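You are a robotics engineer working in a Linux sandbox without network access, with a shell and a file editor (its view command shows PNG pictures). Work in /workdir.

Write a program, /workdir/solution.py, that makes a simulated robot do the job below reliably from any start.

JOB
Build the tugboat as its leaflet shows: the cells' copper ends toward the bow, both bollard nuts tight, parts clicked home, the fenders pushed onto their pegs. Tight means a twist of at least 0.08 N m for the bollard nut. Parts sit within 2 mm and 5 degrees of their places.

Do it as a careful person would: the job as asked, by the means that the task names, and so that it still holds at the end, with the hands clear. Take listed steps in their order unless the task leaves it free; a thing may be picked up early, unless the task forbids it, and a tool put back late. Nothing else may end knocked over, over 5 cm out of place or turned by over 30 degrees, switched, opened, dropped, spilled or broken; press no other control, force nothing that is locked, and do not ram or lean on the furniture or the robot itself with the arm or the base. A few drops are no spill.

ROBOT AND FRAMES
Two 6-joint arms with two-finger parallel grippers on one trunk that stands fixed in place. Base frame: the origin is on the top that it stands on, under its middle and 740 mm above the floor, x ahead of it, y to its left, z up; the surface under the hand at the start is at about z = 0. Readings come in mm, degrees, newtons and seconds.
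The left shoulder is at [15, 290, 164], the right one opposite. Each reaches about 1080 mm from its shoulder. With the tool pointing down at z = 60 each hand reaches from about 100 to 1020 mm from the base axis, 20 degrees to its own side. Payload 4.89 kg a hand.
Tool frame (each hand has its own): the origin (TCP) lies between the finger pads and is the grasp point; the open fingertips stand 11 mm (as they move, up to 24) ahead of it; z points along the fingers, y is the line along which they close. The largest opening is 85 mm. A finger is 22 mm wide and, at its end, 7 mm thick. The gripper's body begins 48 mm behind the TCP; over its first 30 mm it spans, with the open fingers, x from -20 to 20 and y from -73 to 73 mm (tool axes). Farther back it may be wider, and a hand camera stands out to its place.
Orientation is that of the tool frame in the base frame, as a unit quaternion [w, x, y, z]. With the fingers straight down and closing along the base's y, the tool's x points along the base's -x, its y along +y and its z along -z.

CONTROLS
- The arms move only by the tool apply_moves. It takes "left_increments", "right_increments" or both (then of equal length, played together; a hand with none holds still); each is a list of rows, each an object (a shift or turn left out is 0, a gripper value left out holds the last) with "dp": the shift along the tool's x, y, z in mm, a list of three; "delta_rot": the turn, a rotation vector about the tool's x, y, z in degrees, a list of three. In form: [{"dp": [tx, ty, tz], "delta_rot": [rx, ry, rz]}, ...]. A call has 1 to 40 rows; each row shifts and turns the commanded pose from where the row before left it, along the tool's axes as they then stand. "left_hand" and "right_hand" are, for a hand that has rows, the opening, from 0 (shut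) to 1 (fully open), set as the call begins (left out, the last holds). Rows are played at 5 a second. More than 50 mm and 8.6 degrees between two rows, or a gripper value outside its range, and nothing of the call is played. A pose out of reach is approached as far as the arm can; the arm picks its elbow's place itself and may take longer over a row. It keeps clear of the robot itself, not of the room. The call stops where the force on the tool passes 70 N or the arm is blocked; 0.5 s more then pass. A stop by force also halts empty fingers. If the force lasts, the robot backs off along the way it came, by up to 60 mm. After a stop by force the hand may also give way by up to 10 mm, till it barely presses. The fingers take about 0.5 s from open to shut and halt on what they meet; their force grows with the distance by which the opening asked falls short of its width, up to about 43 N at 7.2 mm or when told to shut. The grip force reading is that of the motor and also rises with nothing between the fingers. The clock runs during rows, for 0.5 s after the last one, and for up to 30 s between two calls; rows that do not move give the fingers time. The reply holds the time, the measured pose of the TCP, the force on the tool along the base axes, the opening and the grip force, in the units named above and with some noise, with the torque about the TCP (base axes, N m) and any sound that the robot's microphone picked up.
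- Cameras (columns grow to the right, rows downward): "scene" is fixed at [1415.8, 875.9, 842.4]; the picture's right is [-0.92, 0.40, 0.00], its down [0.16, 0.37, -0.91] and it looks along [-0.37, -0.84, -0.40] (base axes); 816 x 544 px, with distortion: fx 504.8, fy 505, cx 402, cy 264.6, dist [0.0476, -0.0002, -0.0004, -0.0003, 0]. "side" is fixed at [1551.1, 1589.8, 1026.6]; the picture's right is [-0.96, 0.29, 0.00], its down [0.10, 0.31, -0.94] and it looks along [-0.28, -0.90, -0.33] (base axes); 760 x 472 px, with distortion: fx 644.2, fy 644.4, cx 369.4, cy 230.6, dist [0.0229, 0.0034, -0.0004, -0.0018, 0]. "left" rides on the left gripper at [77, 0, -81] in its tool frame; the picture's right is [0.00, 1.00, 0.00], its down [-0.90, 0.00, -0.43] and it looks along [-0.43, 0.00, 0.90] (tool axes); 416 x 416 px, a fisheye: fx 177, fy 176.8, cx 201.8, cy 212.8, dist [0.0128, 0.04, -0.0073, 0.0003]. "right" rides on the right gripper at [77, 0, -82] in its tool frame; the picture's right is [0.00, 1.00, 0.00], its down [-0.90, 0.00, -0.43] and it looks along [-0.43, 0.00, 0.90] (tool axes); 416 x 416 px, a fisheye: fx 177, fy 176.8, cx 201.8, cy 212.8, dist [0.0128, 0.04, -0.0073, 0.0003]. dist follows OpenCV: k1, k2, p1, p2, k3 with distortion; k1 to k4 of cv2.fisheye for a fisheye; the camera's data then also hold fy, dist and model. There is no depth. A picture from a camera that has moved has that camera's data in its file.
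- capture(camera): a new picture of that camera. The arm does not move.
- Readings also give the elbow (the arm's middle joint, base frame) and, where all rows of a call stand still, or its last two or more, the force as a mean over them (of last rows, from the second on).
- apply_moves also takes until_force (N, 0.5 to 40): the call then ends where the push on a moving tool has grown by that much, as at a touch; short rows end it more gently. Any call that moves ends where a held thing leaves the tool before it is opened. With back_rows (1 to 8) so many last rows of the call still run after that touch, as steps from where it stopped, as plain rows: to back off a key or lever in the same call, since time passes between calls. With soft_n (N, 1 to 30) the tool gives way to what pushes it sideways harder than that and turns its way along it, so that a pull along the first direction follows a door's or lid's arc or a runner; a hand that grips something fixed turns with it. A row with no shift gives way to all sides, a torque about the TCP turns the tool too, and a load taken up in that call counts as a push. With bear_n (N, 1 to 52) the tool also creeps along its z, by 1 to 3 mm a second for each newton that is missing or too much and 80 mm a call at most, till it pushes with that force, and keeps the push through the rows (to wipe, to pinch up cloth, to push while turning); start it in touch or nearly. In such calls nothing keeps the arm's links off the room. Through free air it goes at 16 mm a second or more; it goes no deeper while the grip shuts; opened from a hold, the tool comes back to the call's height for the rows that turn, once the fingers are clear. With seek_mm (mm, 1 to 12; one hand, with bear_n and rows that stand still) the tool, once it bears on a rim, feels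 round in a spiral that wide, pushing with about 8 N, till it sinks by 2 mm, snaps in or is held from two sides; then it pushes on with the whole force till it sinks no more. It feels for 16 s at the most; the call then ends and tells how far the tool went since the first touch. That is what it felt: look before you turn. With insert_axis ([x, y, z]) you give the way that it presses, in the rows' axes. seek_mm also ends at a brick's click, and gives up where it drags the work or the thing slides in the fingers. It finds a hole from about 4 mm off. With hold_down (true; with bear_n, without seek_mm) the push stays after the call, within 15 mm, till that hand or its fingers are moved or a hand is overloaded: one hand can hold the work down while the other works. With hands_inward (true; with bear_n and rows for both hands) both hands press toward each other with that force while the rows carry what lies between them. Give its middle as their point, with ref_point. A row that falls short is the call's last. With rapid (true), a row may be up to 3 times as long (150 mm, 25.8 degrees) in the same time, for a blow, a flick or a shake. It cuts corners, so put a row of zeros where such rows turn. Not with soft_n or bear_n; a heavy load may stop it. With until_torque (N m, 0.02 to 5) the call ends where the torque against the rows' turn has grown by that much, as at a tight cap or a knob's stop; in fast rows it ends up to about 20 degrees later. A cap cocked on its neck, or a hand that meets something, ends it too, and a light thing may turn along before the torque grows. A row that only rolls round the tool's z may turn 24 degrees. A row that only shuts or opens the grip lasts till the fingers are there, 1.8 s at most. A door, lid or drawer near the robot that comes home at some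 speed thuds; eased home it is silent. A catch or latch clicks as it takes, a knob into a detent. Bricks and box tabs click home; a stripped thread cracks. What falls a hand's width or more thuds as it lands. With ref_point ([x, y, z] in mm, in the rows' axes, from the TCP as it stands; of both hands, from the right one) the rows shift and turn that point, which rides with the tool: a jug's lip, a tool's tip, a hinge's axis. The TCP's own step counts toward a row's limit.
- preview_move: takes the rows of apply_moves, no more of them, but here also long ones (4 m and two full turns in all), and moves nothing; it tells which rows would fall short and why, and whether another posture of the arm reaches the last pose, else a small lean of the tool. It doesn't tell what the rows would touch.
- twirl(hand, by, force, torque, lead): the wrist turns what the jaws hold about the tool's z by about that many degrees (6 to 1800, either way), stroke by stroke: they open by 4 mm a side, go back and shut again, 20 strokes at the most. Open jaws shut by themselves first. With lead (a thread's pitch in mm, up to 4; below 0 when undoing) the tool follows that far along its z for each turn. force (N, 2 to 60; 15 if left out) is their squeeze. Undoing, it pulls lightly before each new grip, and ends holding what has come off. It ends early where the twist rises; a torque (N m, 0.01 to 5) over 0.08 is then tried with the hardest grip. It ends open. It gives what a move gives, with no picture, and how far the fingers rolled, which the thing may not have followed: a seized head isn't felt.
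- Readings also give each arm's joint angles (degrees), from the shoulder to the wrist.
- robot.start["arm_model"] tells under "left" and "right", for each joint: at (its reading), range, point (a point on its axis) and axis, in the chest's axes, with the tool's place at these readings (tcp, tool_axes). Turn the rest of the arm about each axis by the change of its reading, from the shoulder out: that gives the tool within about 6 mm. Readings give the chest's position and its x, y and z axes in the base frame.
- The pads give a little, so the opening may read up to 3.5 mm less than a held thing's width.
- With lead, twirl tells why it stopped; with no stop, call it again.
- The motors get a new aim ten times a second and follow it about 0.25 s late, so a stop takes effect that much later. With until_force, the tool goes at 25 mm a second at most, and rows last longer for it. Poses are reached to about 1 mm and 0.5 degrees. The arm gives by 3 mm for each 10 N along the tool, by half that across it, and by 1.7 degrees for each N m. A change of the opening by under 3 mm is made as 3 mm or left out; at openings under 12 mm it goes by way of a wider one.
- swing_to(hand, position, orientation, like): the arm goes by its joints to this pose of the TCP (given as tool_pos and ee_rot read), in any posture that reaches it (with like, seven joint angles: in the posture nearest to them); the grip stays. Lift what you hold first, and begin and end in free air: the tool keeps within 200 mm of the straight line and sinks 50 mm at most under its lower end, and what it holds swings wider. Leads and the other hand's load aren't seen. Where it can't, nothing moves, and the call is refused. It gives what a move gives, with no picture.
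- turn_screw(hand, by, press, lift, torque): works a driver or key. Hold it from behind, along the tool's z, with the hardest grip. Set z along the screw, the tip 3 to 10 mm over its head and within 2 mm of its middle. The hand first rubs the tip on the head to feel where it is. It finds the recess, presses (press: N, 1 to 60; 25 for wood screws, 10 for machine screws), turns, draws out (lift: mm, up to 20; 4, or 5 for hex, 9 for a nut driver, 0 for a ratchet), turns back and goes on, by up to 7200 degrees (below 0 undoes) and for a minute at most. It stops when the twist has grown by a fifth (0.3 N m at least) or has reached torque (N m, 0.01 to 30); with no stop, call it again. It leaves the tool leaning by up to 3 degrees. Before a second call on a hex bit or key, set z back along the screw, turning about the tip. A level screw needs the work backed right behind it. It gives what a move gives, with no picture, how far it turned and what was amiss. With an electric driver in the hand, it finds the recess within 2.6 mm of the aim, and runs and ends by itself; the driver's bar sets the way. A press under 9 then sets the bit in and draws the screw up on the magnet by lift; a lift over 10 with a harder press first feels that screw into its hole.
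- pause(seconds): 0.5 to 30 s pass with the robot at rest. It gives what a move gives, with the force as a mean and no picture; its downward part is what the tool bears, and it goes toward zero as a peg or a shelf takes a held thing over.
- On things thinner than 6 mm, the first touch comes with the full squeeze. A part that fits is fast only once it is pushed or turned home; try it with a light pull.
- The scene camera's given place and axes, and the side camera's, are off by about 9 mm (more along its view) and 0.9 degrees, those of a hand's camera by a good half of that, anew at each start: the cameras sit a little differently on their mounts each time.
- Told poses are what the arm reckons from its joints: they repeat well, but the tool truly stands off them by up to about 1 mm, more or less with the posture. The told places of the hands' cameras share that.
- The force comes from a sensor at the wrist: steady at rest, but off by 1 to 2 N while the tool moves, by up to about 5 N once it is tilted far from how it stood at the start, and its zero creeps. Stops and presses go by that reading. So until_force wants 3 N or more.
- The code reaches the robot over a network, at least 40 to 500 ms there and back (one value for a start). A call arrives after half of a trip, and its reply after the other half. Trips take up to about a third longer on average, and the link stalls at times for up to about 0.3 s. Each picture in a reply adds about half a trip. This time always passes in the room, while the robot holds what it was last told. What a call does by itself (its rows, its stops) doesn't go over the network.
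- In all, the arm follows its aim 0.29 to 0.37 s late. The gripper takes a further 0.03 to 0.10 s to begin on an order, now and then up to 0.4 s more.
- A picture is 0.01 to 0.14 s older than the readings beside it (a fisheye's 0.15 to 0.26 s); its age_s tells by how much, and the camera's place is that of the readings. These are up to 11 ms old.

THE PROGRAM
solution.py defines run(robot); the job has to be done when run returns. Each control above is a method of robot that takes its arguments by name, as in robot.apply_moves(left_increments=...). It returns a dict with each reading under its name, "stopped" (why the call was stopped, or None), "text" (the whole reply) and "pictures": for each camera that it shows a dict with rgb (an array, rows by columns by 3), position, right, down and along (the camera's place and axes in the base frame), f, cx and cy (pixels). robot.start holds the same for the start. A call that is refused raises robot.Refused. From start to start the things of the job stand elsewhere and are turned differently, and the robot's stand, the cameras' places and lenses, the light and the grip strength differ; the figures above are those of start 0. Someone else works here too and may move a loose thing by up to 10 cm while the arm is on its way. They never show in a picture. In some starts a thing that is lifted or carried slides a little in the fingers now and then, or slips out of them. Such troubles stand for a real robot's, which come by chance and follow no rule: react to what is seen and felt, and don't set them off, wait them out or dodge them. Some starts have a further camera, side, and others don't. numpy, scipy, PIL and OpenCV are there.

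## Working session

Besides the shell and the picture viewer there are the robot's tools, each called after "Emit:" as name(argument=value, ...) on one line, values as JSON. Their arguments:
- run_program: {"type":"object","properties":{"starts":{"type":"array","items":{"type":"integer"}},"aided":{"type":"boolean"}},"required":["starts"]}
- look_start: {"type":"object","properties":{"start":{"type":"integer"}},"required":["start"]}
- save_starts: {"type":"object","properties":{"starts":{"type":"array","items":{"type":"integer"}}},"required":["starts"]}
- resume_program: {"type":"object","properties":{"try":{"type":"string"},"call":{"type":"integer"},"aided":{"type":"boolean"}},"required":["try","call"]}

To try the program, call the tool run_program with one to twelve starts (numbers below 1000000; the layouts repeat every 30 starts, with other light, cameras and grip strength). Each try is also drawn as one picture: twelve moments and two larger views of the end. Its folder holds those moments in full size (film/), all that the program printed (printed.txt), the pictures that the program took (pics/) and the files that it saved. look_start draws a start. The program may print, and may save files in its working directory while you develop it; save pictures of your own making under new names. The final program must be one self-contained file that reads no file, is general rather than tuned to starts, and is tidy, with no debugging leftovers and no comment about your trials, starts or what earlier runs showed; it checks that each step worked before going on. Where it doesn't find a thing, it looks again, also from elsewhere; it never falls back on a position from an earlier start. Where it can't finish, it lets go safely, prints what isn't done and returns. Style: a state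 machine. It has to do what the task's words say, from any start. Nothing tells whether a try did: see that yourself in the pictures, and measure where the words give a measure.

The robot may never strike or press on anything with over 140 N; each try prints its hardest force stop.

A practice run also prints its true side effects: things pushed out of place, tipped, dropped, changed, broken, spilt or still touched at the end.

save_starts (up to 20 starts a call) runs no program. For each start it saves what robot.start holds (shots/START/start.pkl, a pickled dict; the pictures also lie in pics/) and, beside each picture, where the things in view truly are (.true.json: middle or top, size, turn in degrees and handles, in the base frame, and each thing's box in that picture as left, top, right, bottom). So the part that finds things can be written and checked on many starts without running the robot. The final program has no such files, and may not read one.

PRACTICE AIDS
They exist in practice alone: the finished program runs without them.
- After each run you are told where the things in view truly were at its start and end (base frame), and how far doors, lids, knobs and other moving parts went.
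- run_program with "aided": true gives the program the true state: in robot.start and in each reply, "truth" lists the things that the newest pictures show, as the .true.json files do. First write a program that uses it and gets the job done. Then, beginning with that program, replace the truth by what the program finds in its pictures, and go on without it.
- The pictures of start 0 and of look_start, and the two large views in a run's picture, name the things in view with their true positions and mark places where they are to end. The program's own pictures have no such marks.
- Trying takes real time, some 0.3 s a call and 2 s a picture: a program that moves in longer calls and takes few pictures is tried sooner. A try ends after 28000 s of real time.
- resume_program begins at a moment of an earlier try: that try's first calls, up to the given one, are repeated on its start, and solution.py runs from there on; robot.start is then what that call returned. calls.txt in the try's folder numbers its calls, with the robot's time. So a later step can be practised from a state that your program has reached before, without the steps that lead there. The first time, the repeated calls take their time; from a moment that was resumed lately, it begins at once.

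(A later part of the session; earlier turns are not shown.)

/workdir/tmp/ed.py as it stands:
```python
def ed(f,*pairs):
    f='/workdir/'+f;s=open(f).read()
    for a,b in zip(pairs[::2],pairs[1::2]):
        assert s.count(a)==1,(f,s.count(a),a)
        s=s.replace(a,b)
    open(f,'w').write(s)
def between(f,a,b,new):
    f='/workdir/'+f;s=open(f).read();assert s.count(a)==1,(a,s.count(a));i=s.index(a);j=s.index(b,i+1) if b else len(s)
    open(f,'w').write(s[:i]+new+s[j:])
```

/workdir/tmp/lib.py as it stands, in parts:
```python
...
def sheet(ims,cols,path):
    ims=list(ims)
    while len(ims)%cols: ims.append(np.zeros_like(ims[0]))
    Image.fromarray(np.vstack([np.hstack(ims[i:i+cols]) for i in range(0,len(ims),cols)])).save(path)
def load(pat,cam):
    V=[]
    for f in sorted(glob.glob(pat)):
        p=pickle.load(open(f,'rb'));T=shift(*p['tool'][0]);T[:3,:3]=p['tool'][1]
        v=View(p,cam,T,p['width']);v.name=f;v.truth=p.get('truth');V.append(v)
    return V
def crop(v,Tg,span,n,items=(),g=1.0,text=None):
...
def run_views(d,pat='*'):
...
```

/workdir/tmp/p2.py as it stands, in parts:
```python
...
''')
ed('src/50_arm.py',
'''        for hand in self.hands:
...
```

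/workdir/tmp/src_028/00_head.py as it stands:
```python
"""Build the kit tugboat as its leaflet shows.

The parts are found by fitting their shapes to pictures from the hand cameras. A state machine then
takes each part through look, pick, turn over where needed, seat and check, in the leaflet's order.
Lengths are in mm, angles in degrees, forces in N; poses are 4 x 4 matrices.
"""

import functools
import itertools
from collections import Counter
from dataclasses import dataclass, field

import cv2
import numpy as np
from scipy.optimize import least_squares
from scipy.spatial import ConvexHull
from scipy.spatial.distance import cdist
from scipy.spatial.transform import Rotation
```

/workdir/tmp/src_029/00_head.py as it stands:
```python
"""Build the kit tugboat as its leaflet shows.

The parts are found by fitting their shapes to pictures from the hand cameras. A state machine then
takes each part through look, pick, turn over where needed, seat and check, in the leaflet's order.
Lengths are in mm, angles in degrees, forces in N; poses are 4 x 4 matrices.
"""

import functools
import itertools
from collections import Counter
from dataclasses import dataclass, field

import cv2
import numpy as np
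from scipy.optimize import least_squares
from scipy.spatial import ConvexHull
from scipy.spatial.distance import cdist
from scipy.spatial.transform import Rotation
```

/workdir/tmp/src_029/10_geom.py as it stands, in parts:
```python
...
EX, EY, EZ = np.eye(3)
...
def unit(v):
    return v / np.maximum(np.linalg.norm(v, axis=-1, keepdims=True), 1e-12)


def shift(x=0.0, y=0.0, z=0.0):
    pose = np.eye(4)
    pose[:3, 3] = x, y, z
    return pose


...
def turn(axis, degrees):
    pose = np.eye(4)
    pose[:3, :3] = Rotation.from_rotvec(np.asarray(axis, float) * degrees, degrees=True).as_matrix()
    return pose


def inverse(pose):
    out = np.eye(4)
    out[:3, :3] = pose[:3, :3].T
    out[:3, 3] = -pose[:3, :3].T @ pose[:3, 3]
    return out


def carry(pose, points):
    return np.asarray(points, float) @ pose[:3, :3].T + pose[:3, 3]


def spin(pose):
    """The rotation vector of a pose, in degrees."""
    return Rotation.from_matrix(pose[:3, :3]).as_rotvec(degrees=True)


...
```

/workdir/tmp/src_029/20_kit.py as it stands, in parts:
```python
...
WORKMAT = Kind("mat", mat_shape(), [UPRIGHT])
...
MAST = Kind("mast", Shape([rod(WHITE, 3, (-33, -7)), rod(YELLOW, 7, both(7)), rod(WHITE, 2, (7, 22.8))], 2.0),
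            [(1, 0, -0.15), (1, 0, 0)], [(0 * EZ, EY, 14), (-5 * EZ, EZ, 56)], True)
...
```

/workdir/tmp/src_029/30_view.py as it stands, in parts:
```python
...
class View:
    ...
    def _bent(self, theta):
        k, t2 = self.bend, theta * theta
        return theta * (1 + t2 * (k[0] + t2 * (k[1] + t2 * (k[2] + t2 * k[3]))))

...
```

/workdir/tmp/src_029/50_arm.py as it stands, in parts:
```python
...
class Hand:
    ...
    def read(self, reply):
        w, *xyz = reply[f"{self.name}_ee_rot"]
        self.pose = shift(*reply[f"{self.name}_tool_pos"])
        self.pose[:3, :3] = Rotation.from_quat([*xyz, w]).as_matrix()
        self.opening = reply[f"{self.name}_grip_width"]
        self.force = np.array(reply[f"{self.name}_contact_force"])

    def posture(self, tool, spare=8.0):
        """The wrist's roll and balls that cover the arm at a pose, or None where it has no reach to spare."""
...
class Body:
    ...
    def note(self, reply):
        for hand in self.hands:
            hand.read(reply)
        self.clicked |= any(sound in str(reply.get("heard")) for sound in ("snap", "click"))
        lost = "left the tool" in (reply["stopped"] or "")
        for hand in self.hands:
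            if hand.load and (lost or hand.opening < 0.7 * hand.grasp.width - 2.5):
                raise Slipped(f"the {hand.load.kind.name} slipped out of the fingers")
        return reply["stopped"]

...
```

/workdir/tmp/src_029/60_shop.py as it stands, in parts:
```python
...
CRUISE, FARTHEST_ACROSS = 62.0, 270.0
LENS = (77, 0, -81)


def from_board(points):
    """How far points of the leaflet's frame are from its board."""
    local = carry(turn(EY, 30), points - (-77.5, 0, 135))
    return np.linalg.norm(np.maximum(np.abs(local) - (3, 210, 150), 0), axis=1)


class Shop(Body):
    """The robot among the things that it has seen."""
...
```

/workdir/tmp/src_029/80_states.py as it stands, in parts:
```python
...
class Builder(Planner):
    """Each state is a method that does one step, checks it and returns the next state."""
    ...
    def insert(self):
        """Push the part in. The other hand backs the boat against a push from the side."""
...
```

View /workdir/tmp/a.png

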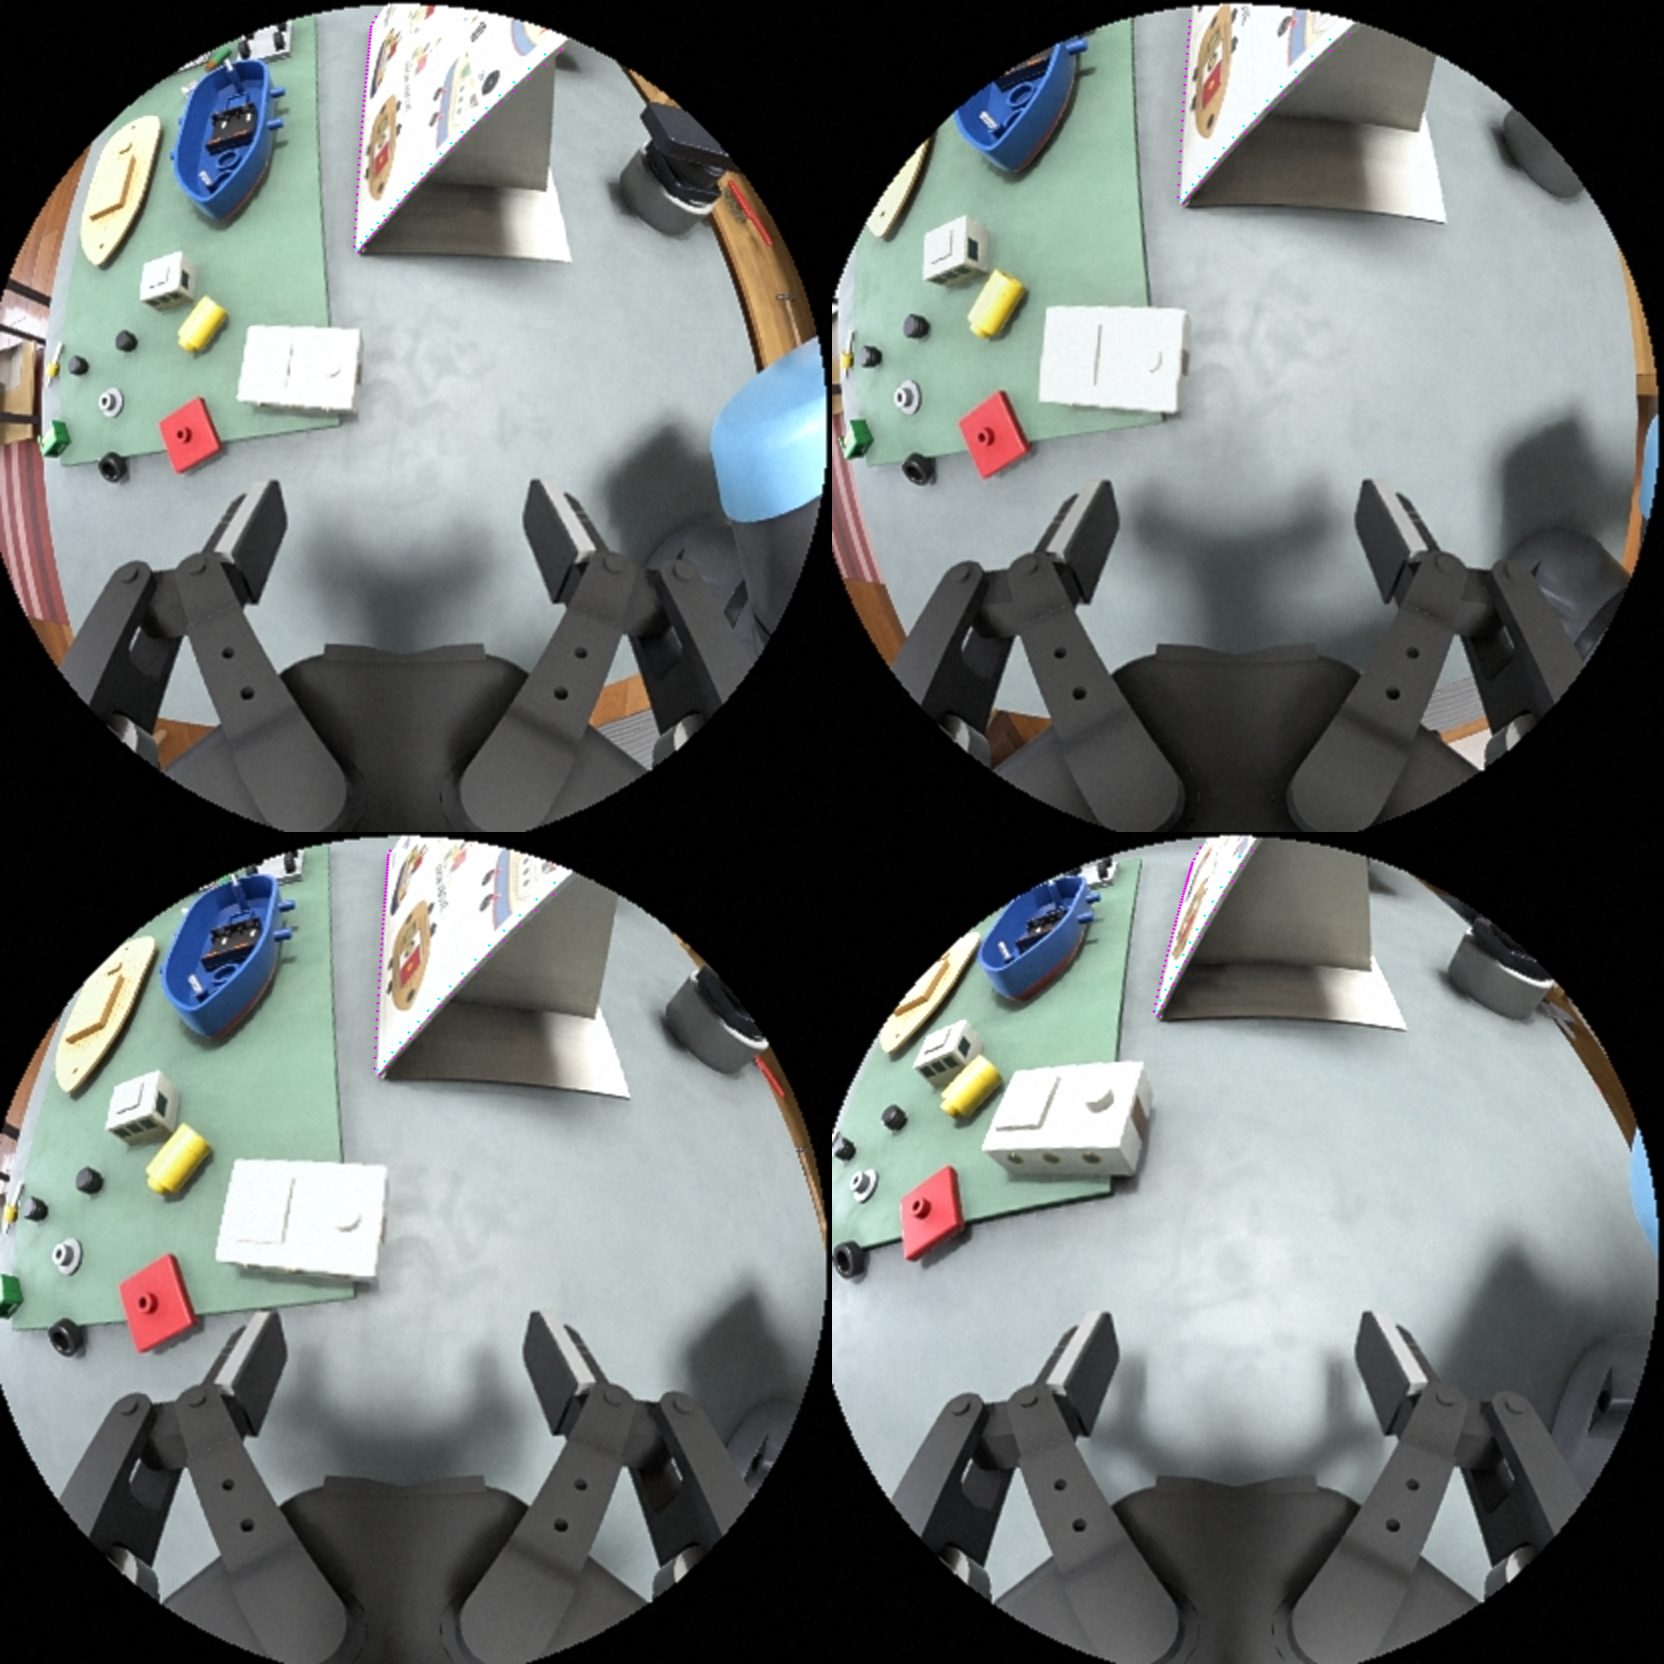

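```bash
cd /workdir && cat > tmp/t24.py <<'EOF'
exec(open('tmp/lib.py').read())
vs=run_views('031_start154','*prop*');L=vs[0].state['fix']['leaflet']
def ray(v,uv):
    flat=(np.array(uv)-0.25-v.centre)/v.focal;th=np.linspace(0,1.5,300);t=np.interp(np.linalg.norm(flat),v._bent(th),th)
    P=inverse(L)@v.pose
    return P[:3,3],P[:3,:3]@np.r_[unit(flat)*np.sin(t),np.cos(t)]
for i,foot,up,plate in ((0,(273,95),(277,28),(285,131)),(1,(295,65.5),(301,28.5),(306.5,111)),(2,(298,92.5),(308.5,32.5),(314.5,133)),(3,(269.5,69),(268.5,12.5),(287,98.5))):
    e,r=ray(vs[i],foot);f=e+r*(3-e[2])/r[2]
    e,r=ray(vs[i],up);u=e+r*(f[1]-e[1])/r[1]
    e,r=ray(vs[i],plate);p=e+r*(3-e[2])/r[2]
    print(i,'foot',f.round(),'up',u.round(),'plate',p.round())
EOF
python tmp/t24.py
```

```text
0 foot [-184.  125.    3.] up [-143.  125.  144.] plate [-193.  210.    3.]
1 foot [-188.  125.    3.] up [-163.  125.   75.] plate [-193.  209.    3.]
2 foot [-187.  123.    3.] up [-154.  123.  111.] plate [-194.  210.    3.]
3 foot [-185.  123.    3.] up [-158.  123.  103.] plate [-194.  210.    3.]
```

```bash
cd /workdir && cat > tmp/p3.py <<'EOF'
import sys; sys.path.insert(0,'tmp')
from ed import *
ed('src/60_shop.py',
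'''LENS = (77, 0, -81)


def from_board(points):
    """How far points of the leaflet's frame are from its board."""
    local = carry(turn(EY, 30), points - (-77.5, 0, 135))
    return np.linalg.norm(np.maximum(np.abs(local) - (3, 210, 150), 0), axis=1)
''','''LENS = (77, 0, -81)
BOARD = turn(EY, 30) @ shift(77.5, 0, -135), (3, 210, 150)
PROP = turn(EY, -17) @ shift(152, 0, -106), (3, 125, 108)


def from_board(points):
    """How far points of the leaflet's frame are from its board and the prop behind that."""
    return np.min([np.linalg.norm(np.maximum(np.abs(carry(frame, points)) - half, 0), axis=1)
                   for frame, half in (BOARD, PROP)], axis=0)
''')
EOF
python tmp/p3.py; cat > tmp/t25.py <<'EOF'
exec(open('tmp/lib.py').read())
def dist(pl,pts): return np.linalg.norm(np.maximum(np.abs(carry(pl[0],pts))-pl[1],0),axis=1)
p=Builder(R)
for d in sorted(glob.glob('runs/02[6-9]_start*')):
    out=[]
    for f in sorted(glob.glob(d+'/v*.pkl')):
        q=pickle.load(open(f,'rb'));L=q['state']['fix'].get('leaflet')
        if L is None: continue
        T=shift(*q['tool'][0]);T[:3,:3]=q['tool'][1];h=p.right if '_r_' in f else p.left
        po=h.posture(T)
        if po is None: continue
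        c,r=carry(inverse(L),po[1][:-1,:3]),po[1][:-1,3]
        a,b=(dist(BOARD,c)-r).min(),(dist(PROP,c)-r).min()
        if b<12 and b<a-2: out.append(f'{os.path.basename(f)[1:-4]} {a:.0f}>{b:.0f}')
    if out: print(d[5:],L[:2,3].round(),out)
EOF
timeout 550 python tmp/t25.py
```

```text
026_start31 [ 300. -126.] ['023_r_survey 12>8']
027_start61 [ 299. -125.] ['023_r_survey 13>8']
027_start64 [ 310. -143.] ['023_r_survey 13>-4']
027_start68 [ 305. -113.] ['230_r_survey 16>10', '231_r_survey 12>8']
028_start121 [ 299. -126.] ['023_r_survey 11>7']
029_start154 [ 307. -142.] ['023_r_survey 16>0']
029_start165 [ 265. -105.] ['022_r_survey 12>2']
```

```bash
cd /workdir && sed -n '/== 4 /,$p' runs/028_start147/trace.txt | grep -A8 -B12 "pop" | cut -c1-200; sed -n '/== 15/,/== 18/p' runs/029_start165/trace.txt | cut -c1-210
```

```text
    feel3.5 l at [448.7 147.9  33.9] F[ 1.9 -0.3 -0.1] w48.0  
  lay_down>examine v177 cpu1 
    misfit [-106.   177.2]
  examine>pick v177 cpu4 roof [451.7 141.6  17.6] up [-0.0, 0.0, 1.0]
    feel6 l at [451.1 141.6  33.2] F[-1.1  0.2  0. ] w60.0  
    grip 0 -> w48.0 at [451.1 141.7  33.5] F[-0.6  0.3  0.2]
  pick>route v180 cpu1 l tilt 0 yaw -150 load [ 0.6  0.  15.9] ry [180.   0.  -1.]
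  align>insert v181 cpu2 l tilt 1 yaw 90 load [ 0.6  0.  15.9] slip 0.05/0.87 [-1.   0.   0.9] [ 0.  -2.2 -0. ] boat [408.9 -59.7] 89.8
    feel4.0 l err [-0.1 -0.4  2.5] F[-0.6 -0.5 -0.4] w48.0 row 3 (left hand): TOUCH 
    bear30.0 l err [-0.8 -0.8  1.2] F[-4.3  4.1 30.2] w48.0  
    ease l err [-0.8 -0.7  1.4] F[-0.7  1.2 11.8] w48.0  
    ease l err [-0.8 -0.4  1.5] F[0.  0.1 5.2] w48.0  
    bear50.0 l err [-0.6 -1.   0.1] F[-7.7  4.6 47.9] w48.0  {'heard': 'snap, pop'}
    ease l err [-0.7 -1.2  0.2] F[-0.7 -0.9 21.8] w48.0  {'heard': 'snap'}
    ease l err [-0.8 -1.2  0.2] F[0.1 0.7 8.5] w48.0  
    ease l err [-0.6 -0.7  0.4] F[ 1.1 -0.5  1.2] w48.0  
  insert>check v183 cpu0 
  check>judge v183 cpu1 off [ 0.1 -0.2 -0.4] 0.93 free [ 0.3 -0.4 -0.7] ang 2 0.92 boat [409.3 -60.5] 89.9
== 6 forward starboard fender call 717 t1556
    misfit [-53.8 210.5]
  examine>pick v185 cpu4 fender [ 408.7 -255.8   26.9] up [-1.0, 0.03, -0.01] dtrue [ 0.3 -0.2  0.1] tilt 90
== 15 forward starboard fender call 787 t2215
  examine>pick v191 cpu2 fender [ 409.8 -254.6   27.3] up [-0.99, -0.14, 0.03] dtrue [ 0.2 -0.4 -0.3] tilt 90
    feel6 r at [ 401.2 -254.8   46.7] F[ 0.2 -0.5  1.2] w40.0  
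    grip 0 -> w22.8 at [ 400.5 -254.6   47.9] F[-0.1 -0.4  1.3]
  pick>route v194 cpu14 r tilt 6 yaw -0 load [-7.2  0.  21.4] ry [ 118.   -0. -136.]
  align>lay_down v195 cpu0 r tilt 8 yaw -179 load [-7.5 -0.  20.1] slip 0.34/0.30 [-0.3 -0.  -1.4] [-0.  12.9 -0. ] boat [406.9 -52.9] 90.9 dtrue [-0.8  0.2  2. ]
    feel3.5 r at [494.3  47.3  46.2] F[ 0.5 -0.6  1.5] w22.8 row 6 (right hand): TOUCH 
  lay_down>examine v196 cpu0 
  examine>pick v196 cpu2 fender [495.2  51.1  23.1] up [-1.0, -0.0, -0.0] dtrue [ 0.8 -1.1 -0.1] tilt 90
    feel6 l at [495.1  60.4  38.9] F[0.4 0.5 0.6] w40.5  
    grip 0 -> w22.5 at [495.2  60.4  39.1] F[0.4 0.2 0.7]
  pick>route v199 cpu10 l tilt 7 yaw -91 load [-6.6  0.  17. ] ry [ 0. 97.  0.]
  align>insert v200 cpu2 l tilt 7 yaw -179 load [-6.7  0.  15.5] slip 0.34/0.40 [-0.1  0.  -1.5] [  0.  -12.4  -0. ] boat [407. -53.] 90.9 dtrue [-1.1  1.1  2. ]
    feel4.0 l err [  0.5 -17.   -0.5] F[0.9 0.3 0.1] w22.5 row 2 (left hand): TOUCH 
    bear15.0 l err [  0.9 -13.8  -0.4] F[15.4  0.5  0.4] w22.5  
    ease l err [  1.1 -14.6  -1.1] F[ 8.2 -0.6 -0.1] w22.5  
    bear15.0seek l err [ -2.2 -14.2  -2.5] F[ 9.8  1.  -0.9] w22.5  {'the left tool went since the first touch': [-0.3, -3.5, -1.6]}
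    ease l err [ -3.  -15.   -2.6] F[ 5.5  0.8 -0.5] w22.5  
  insert TROUBLE Trouble('the forward starboard fender does not go in') t2382 v202
  recover>lay_down v202 cpu0 
    feel3.5 l at [499.5  52.8  41.1] F[0.7 0.3 1.4] w22.5 row 6 (left hand): TOUCH 
  lay_down>examine v202 cpu0 
  examine>pick v202 cpu2 fender [495.2  53.2  23.1] up [-1.0, -0.0, 0.0] dtrue [ 0.8 -1.2 -0.1] tilt 90
    feel6 l at [485.9  53.4  38.9] F[0.7 0.4 0.1] w39.5  
    grip 0 -> w22.5 at [485.8  53.4  38.9] F[0.5 0.1 0.8]
  pick>route v205 cpu11 l tilt 7 yaw -0 load [-6.9  0.  16.9] ry [ 119.   -0. -135.]
  align>insert v206 cpu3 l tilt 7 yaw -176 load [-6.9  0.  16.9] slip 0.09/0.62 [ 0.   0.  -0.3] [-0.   3.7  0. ] boat [405.9 -48.7] 94.6 dtrue [0.1 1.  0.3]
    feel4.0 l err [ -0.3 -13.8  -0.2] F[ 0.1  0.4 -0.2] w22.5 row 3 (left hand): TOUCH 
    bear15.0 l err [  0.  -10.1   1.7] F[14.4  0.  -0.5] w22.5  
    ease l err [  0.1 -11.2   0.1] F[ 7.6 -0.2 -1.3] w22.5  
    ease l err [  0.1 -12.1  -0. ] F[ 2.8 -0.2 -0.8] w22.5  
    bear15.0seek l err [-1.4  5.2  0.1] F[ 1.9 -0.3 -0.8] w26.8 row 12 (left hand): it sank and bears again, or is held from two sides; the commanded pose is now the measured one {'the left tool went since the 
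  insert>check v208 cpu0 
  check>judge v208 cpu2 off [-0.1  0.5  0. ] 0.70 free [-0.6  0.3 -3.8] ang 1 0.71 boat [402. -49.] 94.5 true [-2.1  0.4 -0.5]
== 16 aft starboard fender call 894 t2512
  examine>pick v210 cpu2 fender [ 362.  -314.8   27.2] up [-1.0, 0.06, 0.0] dtrue [ 0.  -0.2 -0.2] tilt 90
    feel6 r at [ 370.9 -314.5   47.1] F[-0.9 -0.4  0.5] w40.5  
    grip 0 -> w22.8 at [ 371.2 -314.8   46.9] F[-0.5 -0.4  1.1]
  pick>route v213 cpu11 r tilt 8 yaw 0 load [ 6.6  0.  20.8] ry [ -0. -97.  -0.]
  align>insert v214 cpu3 r tilt 17 yaw 6 load [ 6.6  0.  20.8] slip 0.05/0.64 [-0.6 -0.   1.3] [ 0.  -0.5  0. ] boat [402.2 -49. ] 94.5 dtrue [ 0.5 -0.5  0.3]
    feel4.0 r err [ -0.3 -14.6   0.7] F[-1.   0.1  0.1] w22.8 row 3 (right hand): TOUCH 
    bear15.0 r err [-1.2 -8.6  1.8] F[13.4  0.2 -1.5] w27.2  
    ease r err [-0.6 -7.   0.1] F[-1.9  1.2  0. ] w27.2  
  insert>check v216 cpu0 
  check>judge v216 cpu2 off [-0.  -4.3 -0. ] 0.85 free [-0.4 -4.5 -1.5] ang 1 0.86 boat [403.2 -50.3] 95.9 true [-1.  -4.9 -0.5]
  regrip>insert v218 cpu0 
    feel4.0 r err [-0.2 -3.8  0.1] F[-4.1  1.3  4.3] w27.2 row 2 (right hand): TOUCH 
    bear25.0 r err [-2.4  6.7  1.6] F[23.1  1.8  2.6] w27.2  
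    ease r err [-1.7  5.3  0.4] F[10.5 -0.5  2.8] w27.2  
    ease r err [-1.2  3.7 -0.1] F[2.9 0.4 5.3] w27.2  
  insert>check v218 cpu0 
  check>judge v218 cpu2 off [-0.   0.3 -0. ] 0.64 free [-0.3  0.1 -2. ] ang 1 0.69 boat [399.7 -51.3] 96.3 true [-0.8 -0.1 -0.5]
== 17 forward port fender call 969 t2689
  examine>pick v220 cpu2 fender [ 361.7 -254.6   27.5] up [-1.0, -0.04, -0.03] dtrue [ 0.3 -0.4 -0.5] tilt 90
    feel6 r at [ 352.4 -255.2   47.4] F[-0.9  0.1  0.7] w40.5  
    grip 0 -> w22.8 at [ 352.3 -255.3   47.6] F[-0.7 -0.2  0.7]
  pick>route v223 cpu12 r tilt 6 yaw -0 load [-7.2  0.  21. ] ry [ 0. 98.  0.]
  align>insert v224 cpu3 r tilt 8 yaw 7 load [-7.2  0.  21. ] slip 0.12/0.55 [-0.5  0.   0.4] [-0.  -7.2 -0. ] boat [399.4 -51. ] 97.2 dtrue [-0.4 -0.8  0.2]
    feel4.0 r err [ 0.  12.7  0. ] F[-0.6 -0.1  0.5] w26.8 row 4 (right hand): TOUCH 
    bear15.0 r err [-0.1 -2.4 -0.1] F[-12.8  -1.6   2.6] w27.2  
    ease r err [-0.  -2.1 -0.2] F[-6.8 -1.2  1.4] w27.2  
  insert>check v226 cpu0 
  check>judge v226 cpu2 off [-0.1  1.6 -0. ] 0.68 free [-0.8  1.1 -2.1] ang 2 0.71 boat [403.9 -50.3] 96.1 true [-1.8  1.3 -0.5]
  regrip>insert v228 cpu0 
    feel4.0 r err [0.2 1.5 0.3] F[-0.6 -0.4  0.9] w27.2 row 2 (right hand): TOUCH 
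    bear25.0 r err [ 0.6 -5.8  0.4] F[-23.1  -3.8   5.8] w27.2  
    ease r err [ 0.3 -4.5  0. ] F[-10.3   0.9   2.7] w27.2  
    ease r err [-0.  -2.5  0.1] F[-6.1 -0.9  0.5] w27.2  
  insert>check v228 cpu0 
  check>judge v228 cpu2 off [-0.1  1.2 -0. ] 0.67 free [-0.9  1.  -1.5] ang 2 0.72 boat [409.1 -49.2] 95.5 true [-1.6  0.5 -0.5]
== 18 aft port fender call 1038 t2861
```

```bash
cd /workdir && ls runs/029_start153 | grep -v -E "^(v|c)[0-9]"; cat > tmp/t26.py <<'EOF'
exec(open('tmp/lib.py').read())
ims=[]
for d,idx in (('029_start153',(165,166,167,168)),('029_start154',(167,168,169,170))):
    for i in idx:
        v=run_views(d,f'{i:03d}*')[0];st=v.state
        m=[p for k,p in st['loose'] if k=='mast'][0]
        ims.append(crop(v,carry(m,MAST.shape.middle),110,440,[(WORKMAT.shape,st['fix']['mat']),(MAST.shape,m)],text=v.name))
    print(d,st['fix']['mat'][:3,3],spin(st['fix']['mat']))
sheet(ims,4,'tmp/a.png')
EOF
python tmp/t26.py
```

```text
calls.txt
film
film.png
pics
printed.txt
solution.py
trace.txt
029_start153 [518.92 -11.71   9.  ] [ 0.    0.   -0.09]
029_start154 [ 519.97 -109.72    9.  ] [ 0.    0.   -0.04]
```

View /workdir/tmp/a.png

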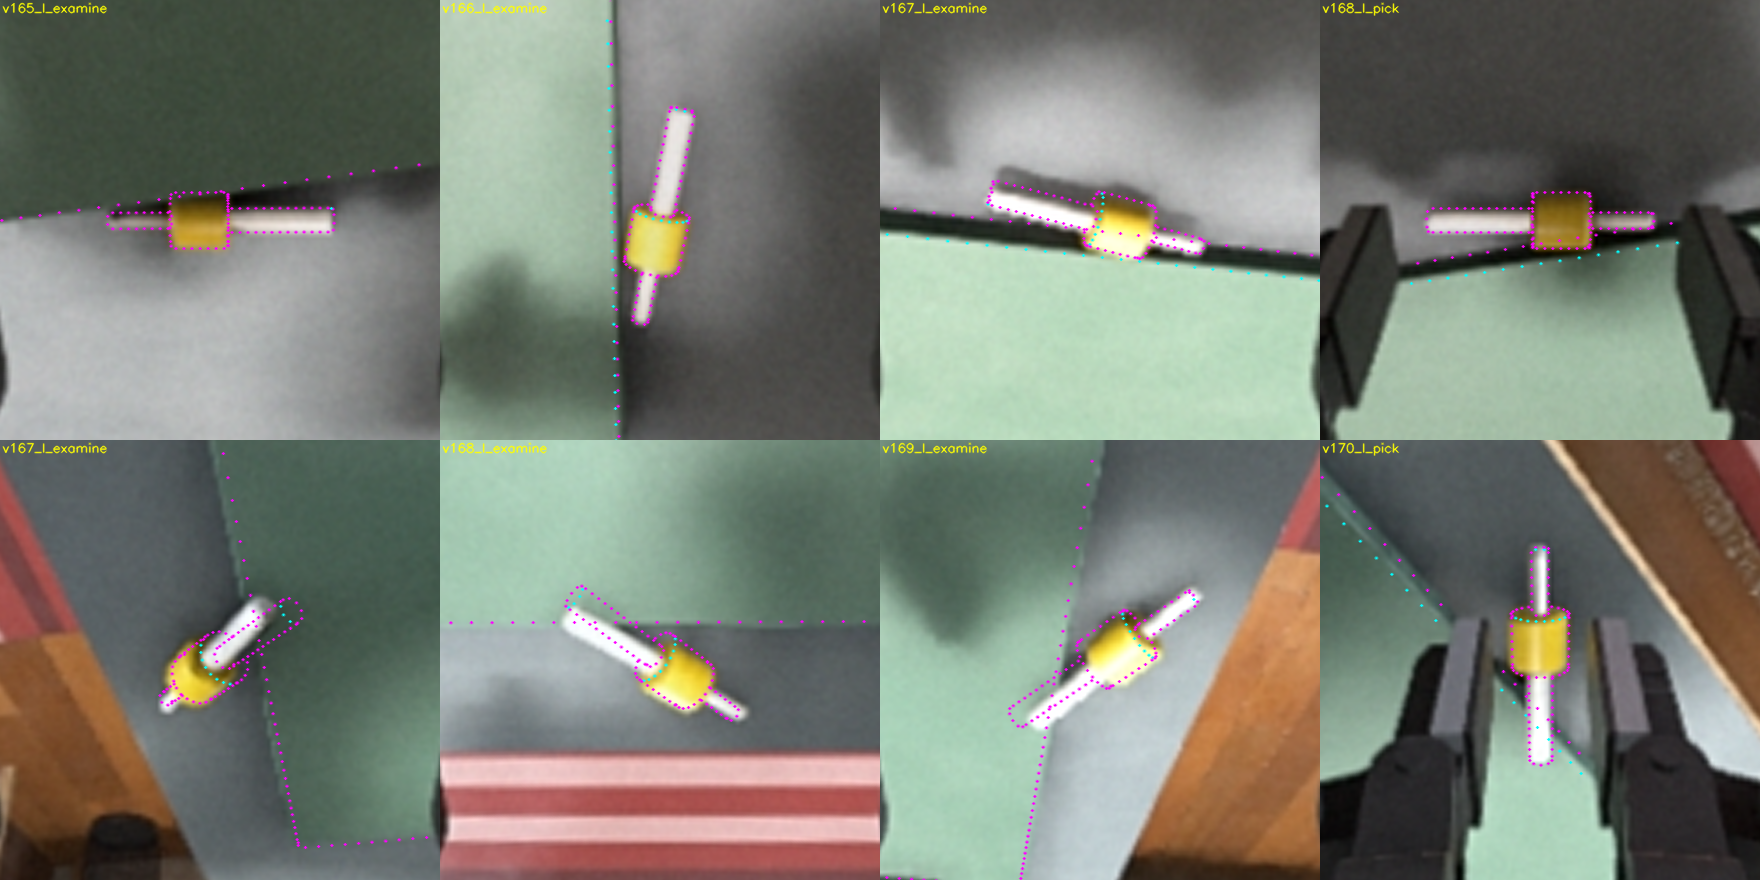

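```bash
cd /workdir && cat > tmp/p4.py <<'EOF'
import sys; sys.path.insert(0,'tmp')
from ed import *
ed('src/50_arm.py',
'''        self.clicked |= any(sound in str(reply.get("heard")) for sound in ("snap", "click"))
''','''        for sound in re.findall("snap|click|pop", str(reply.get("heard"))):
            self.clicked = sound != "pop"
''')
ed('src/00_head.py','import itertools\n','import itertools\nimport re\n')
EOF
python tmp/p4.py; ./mk.sh dev/hook.py
```

```text
(no output)
```

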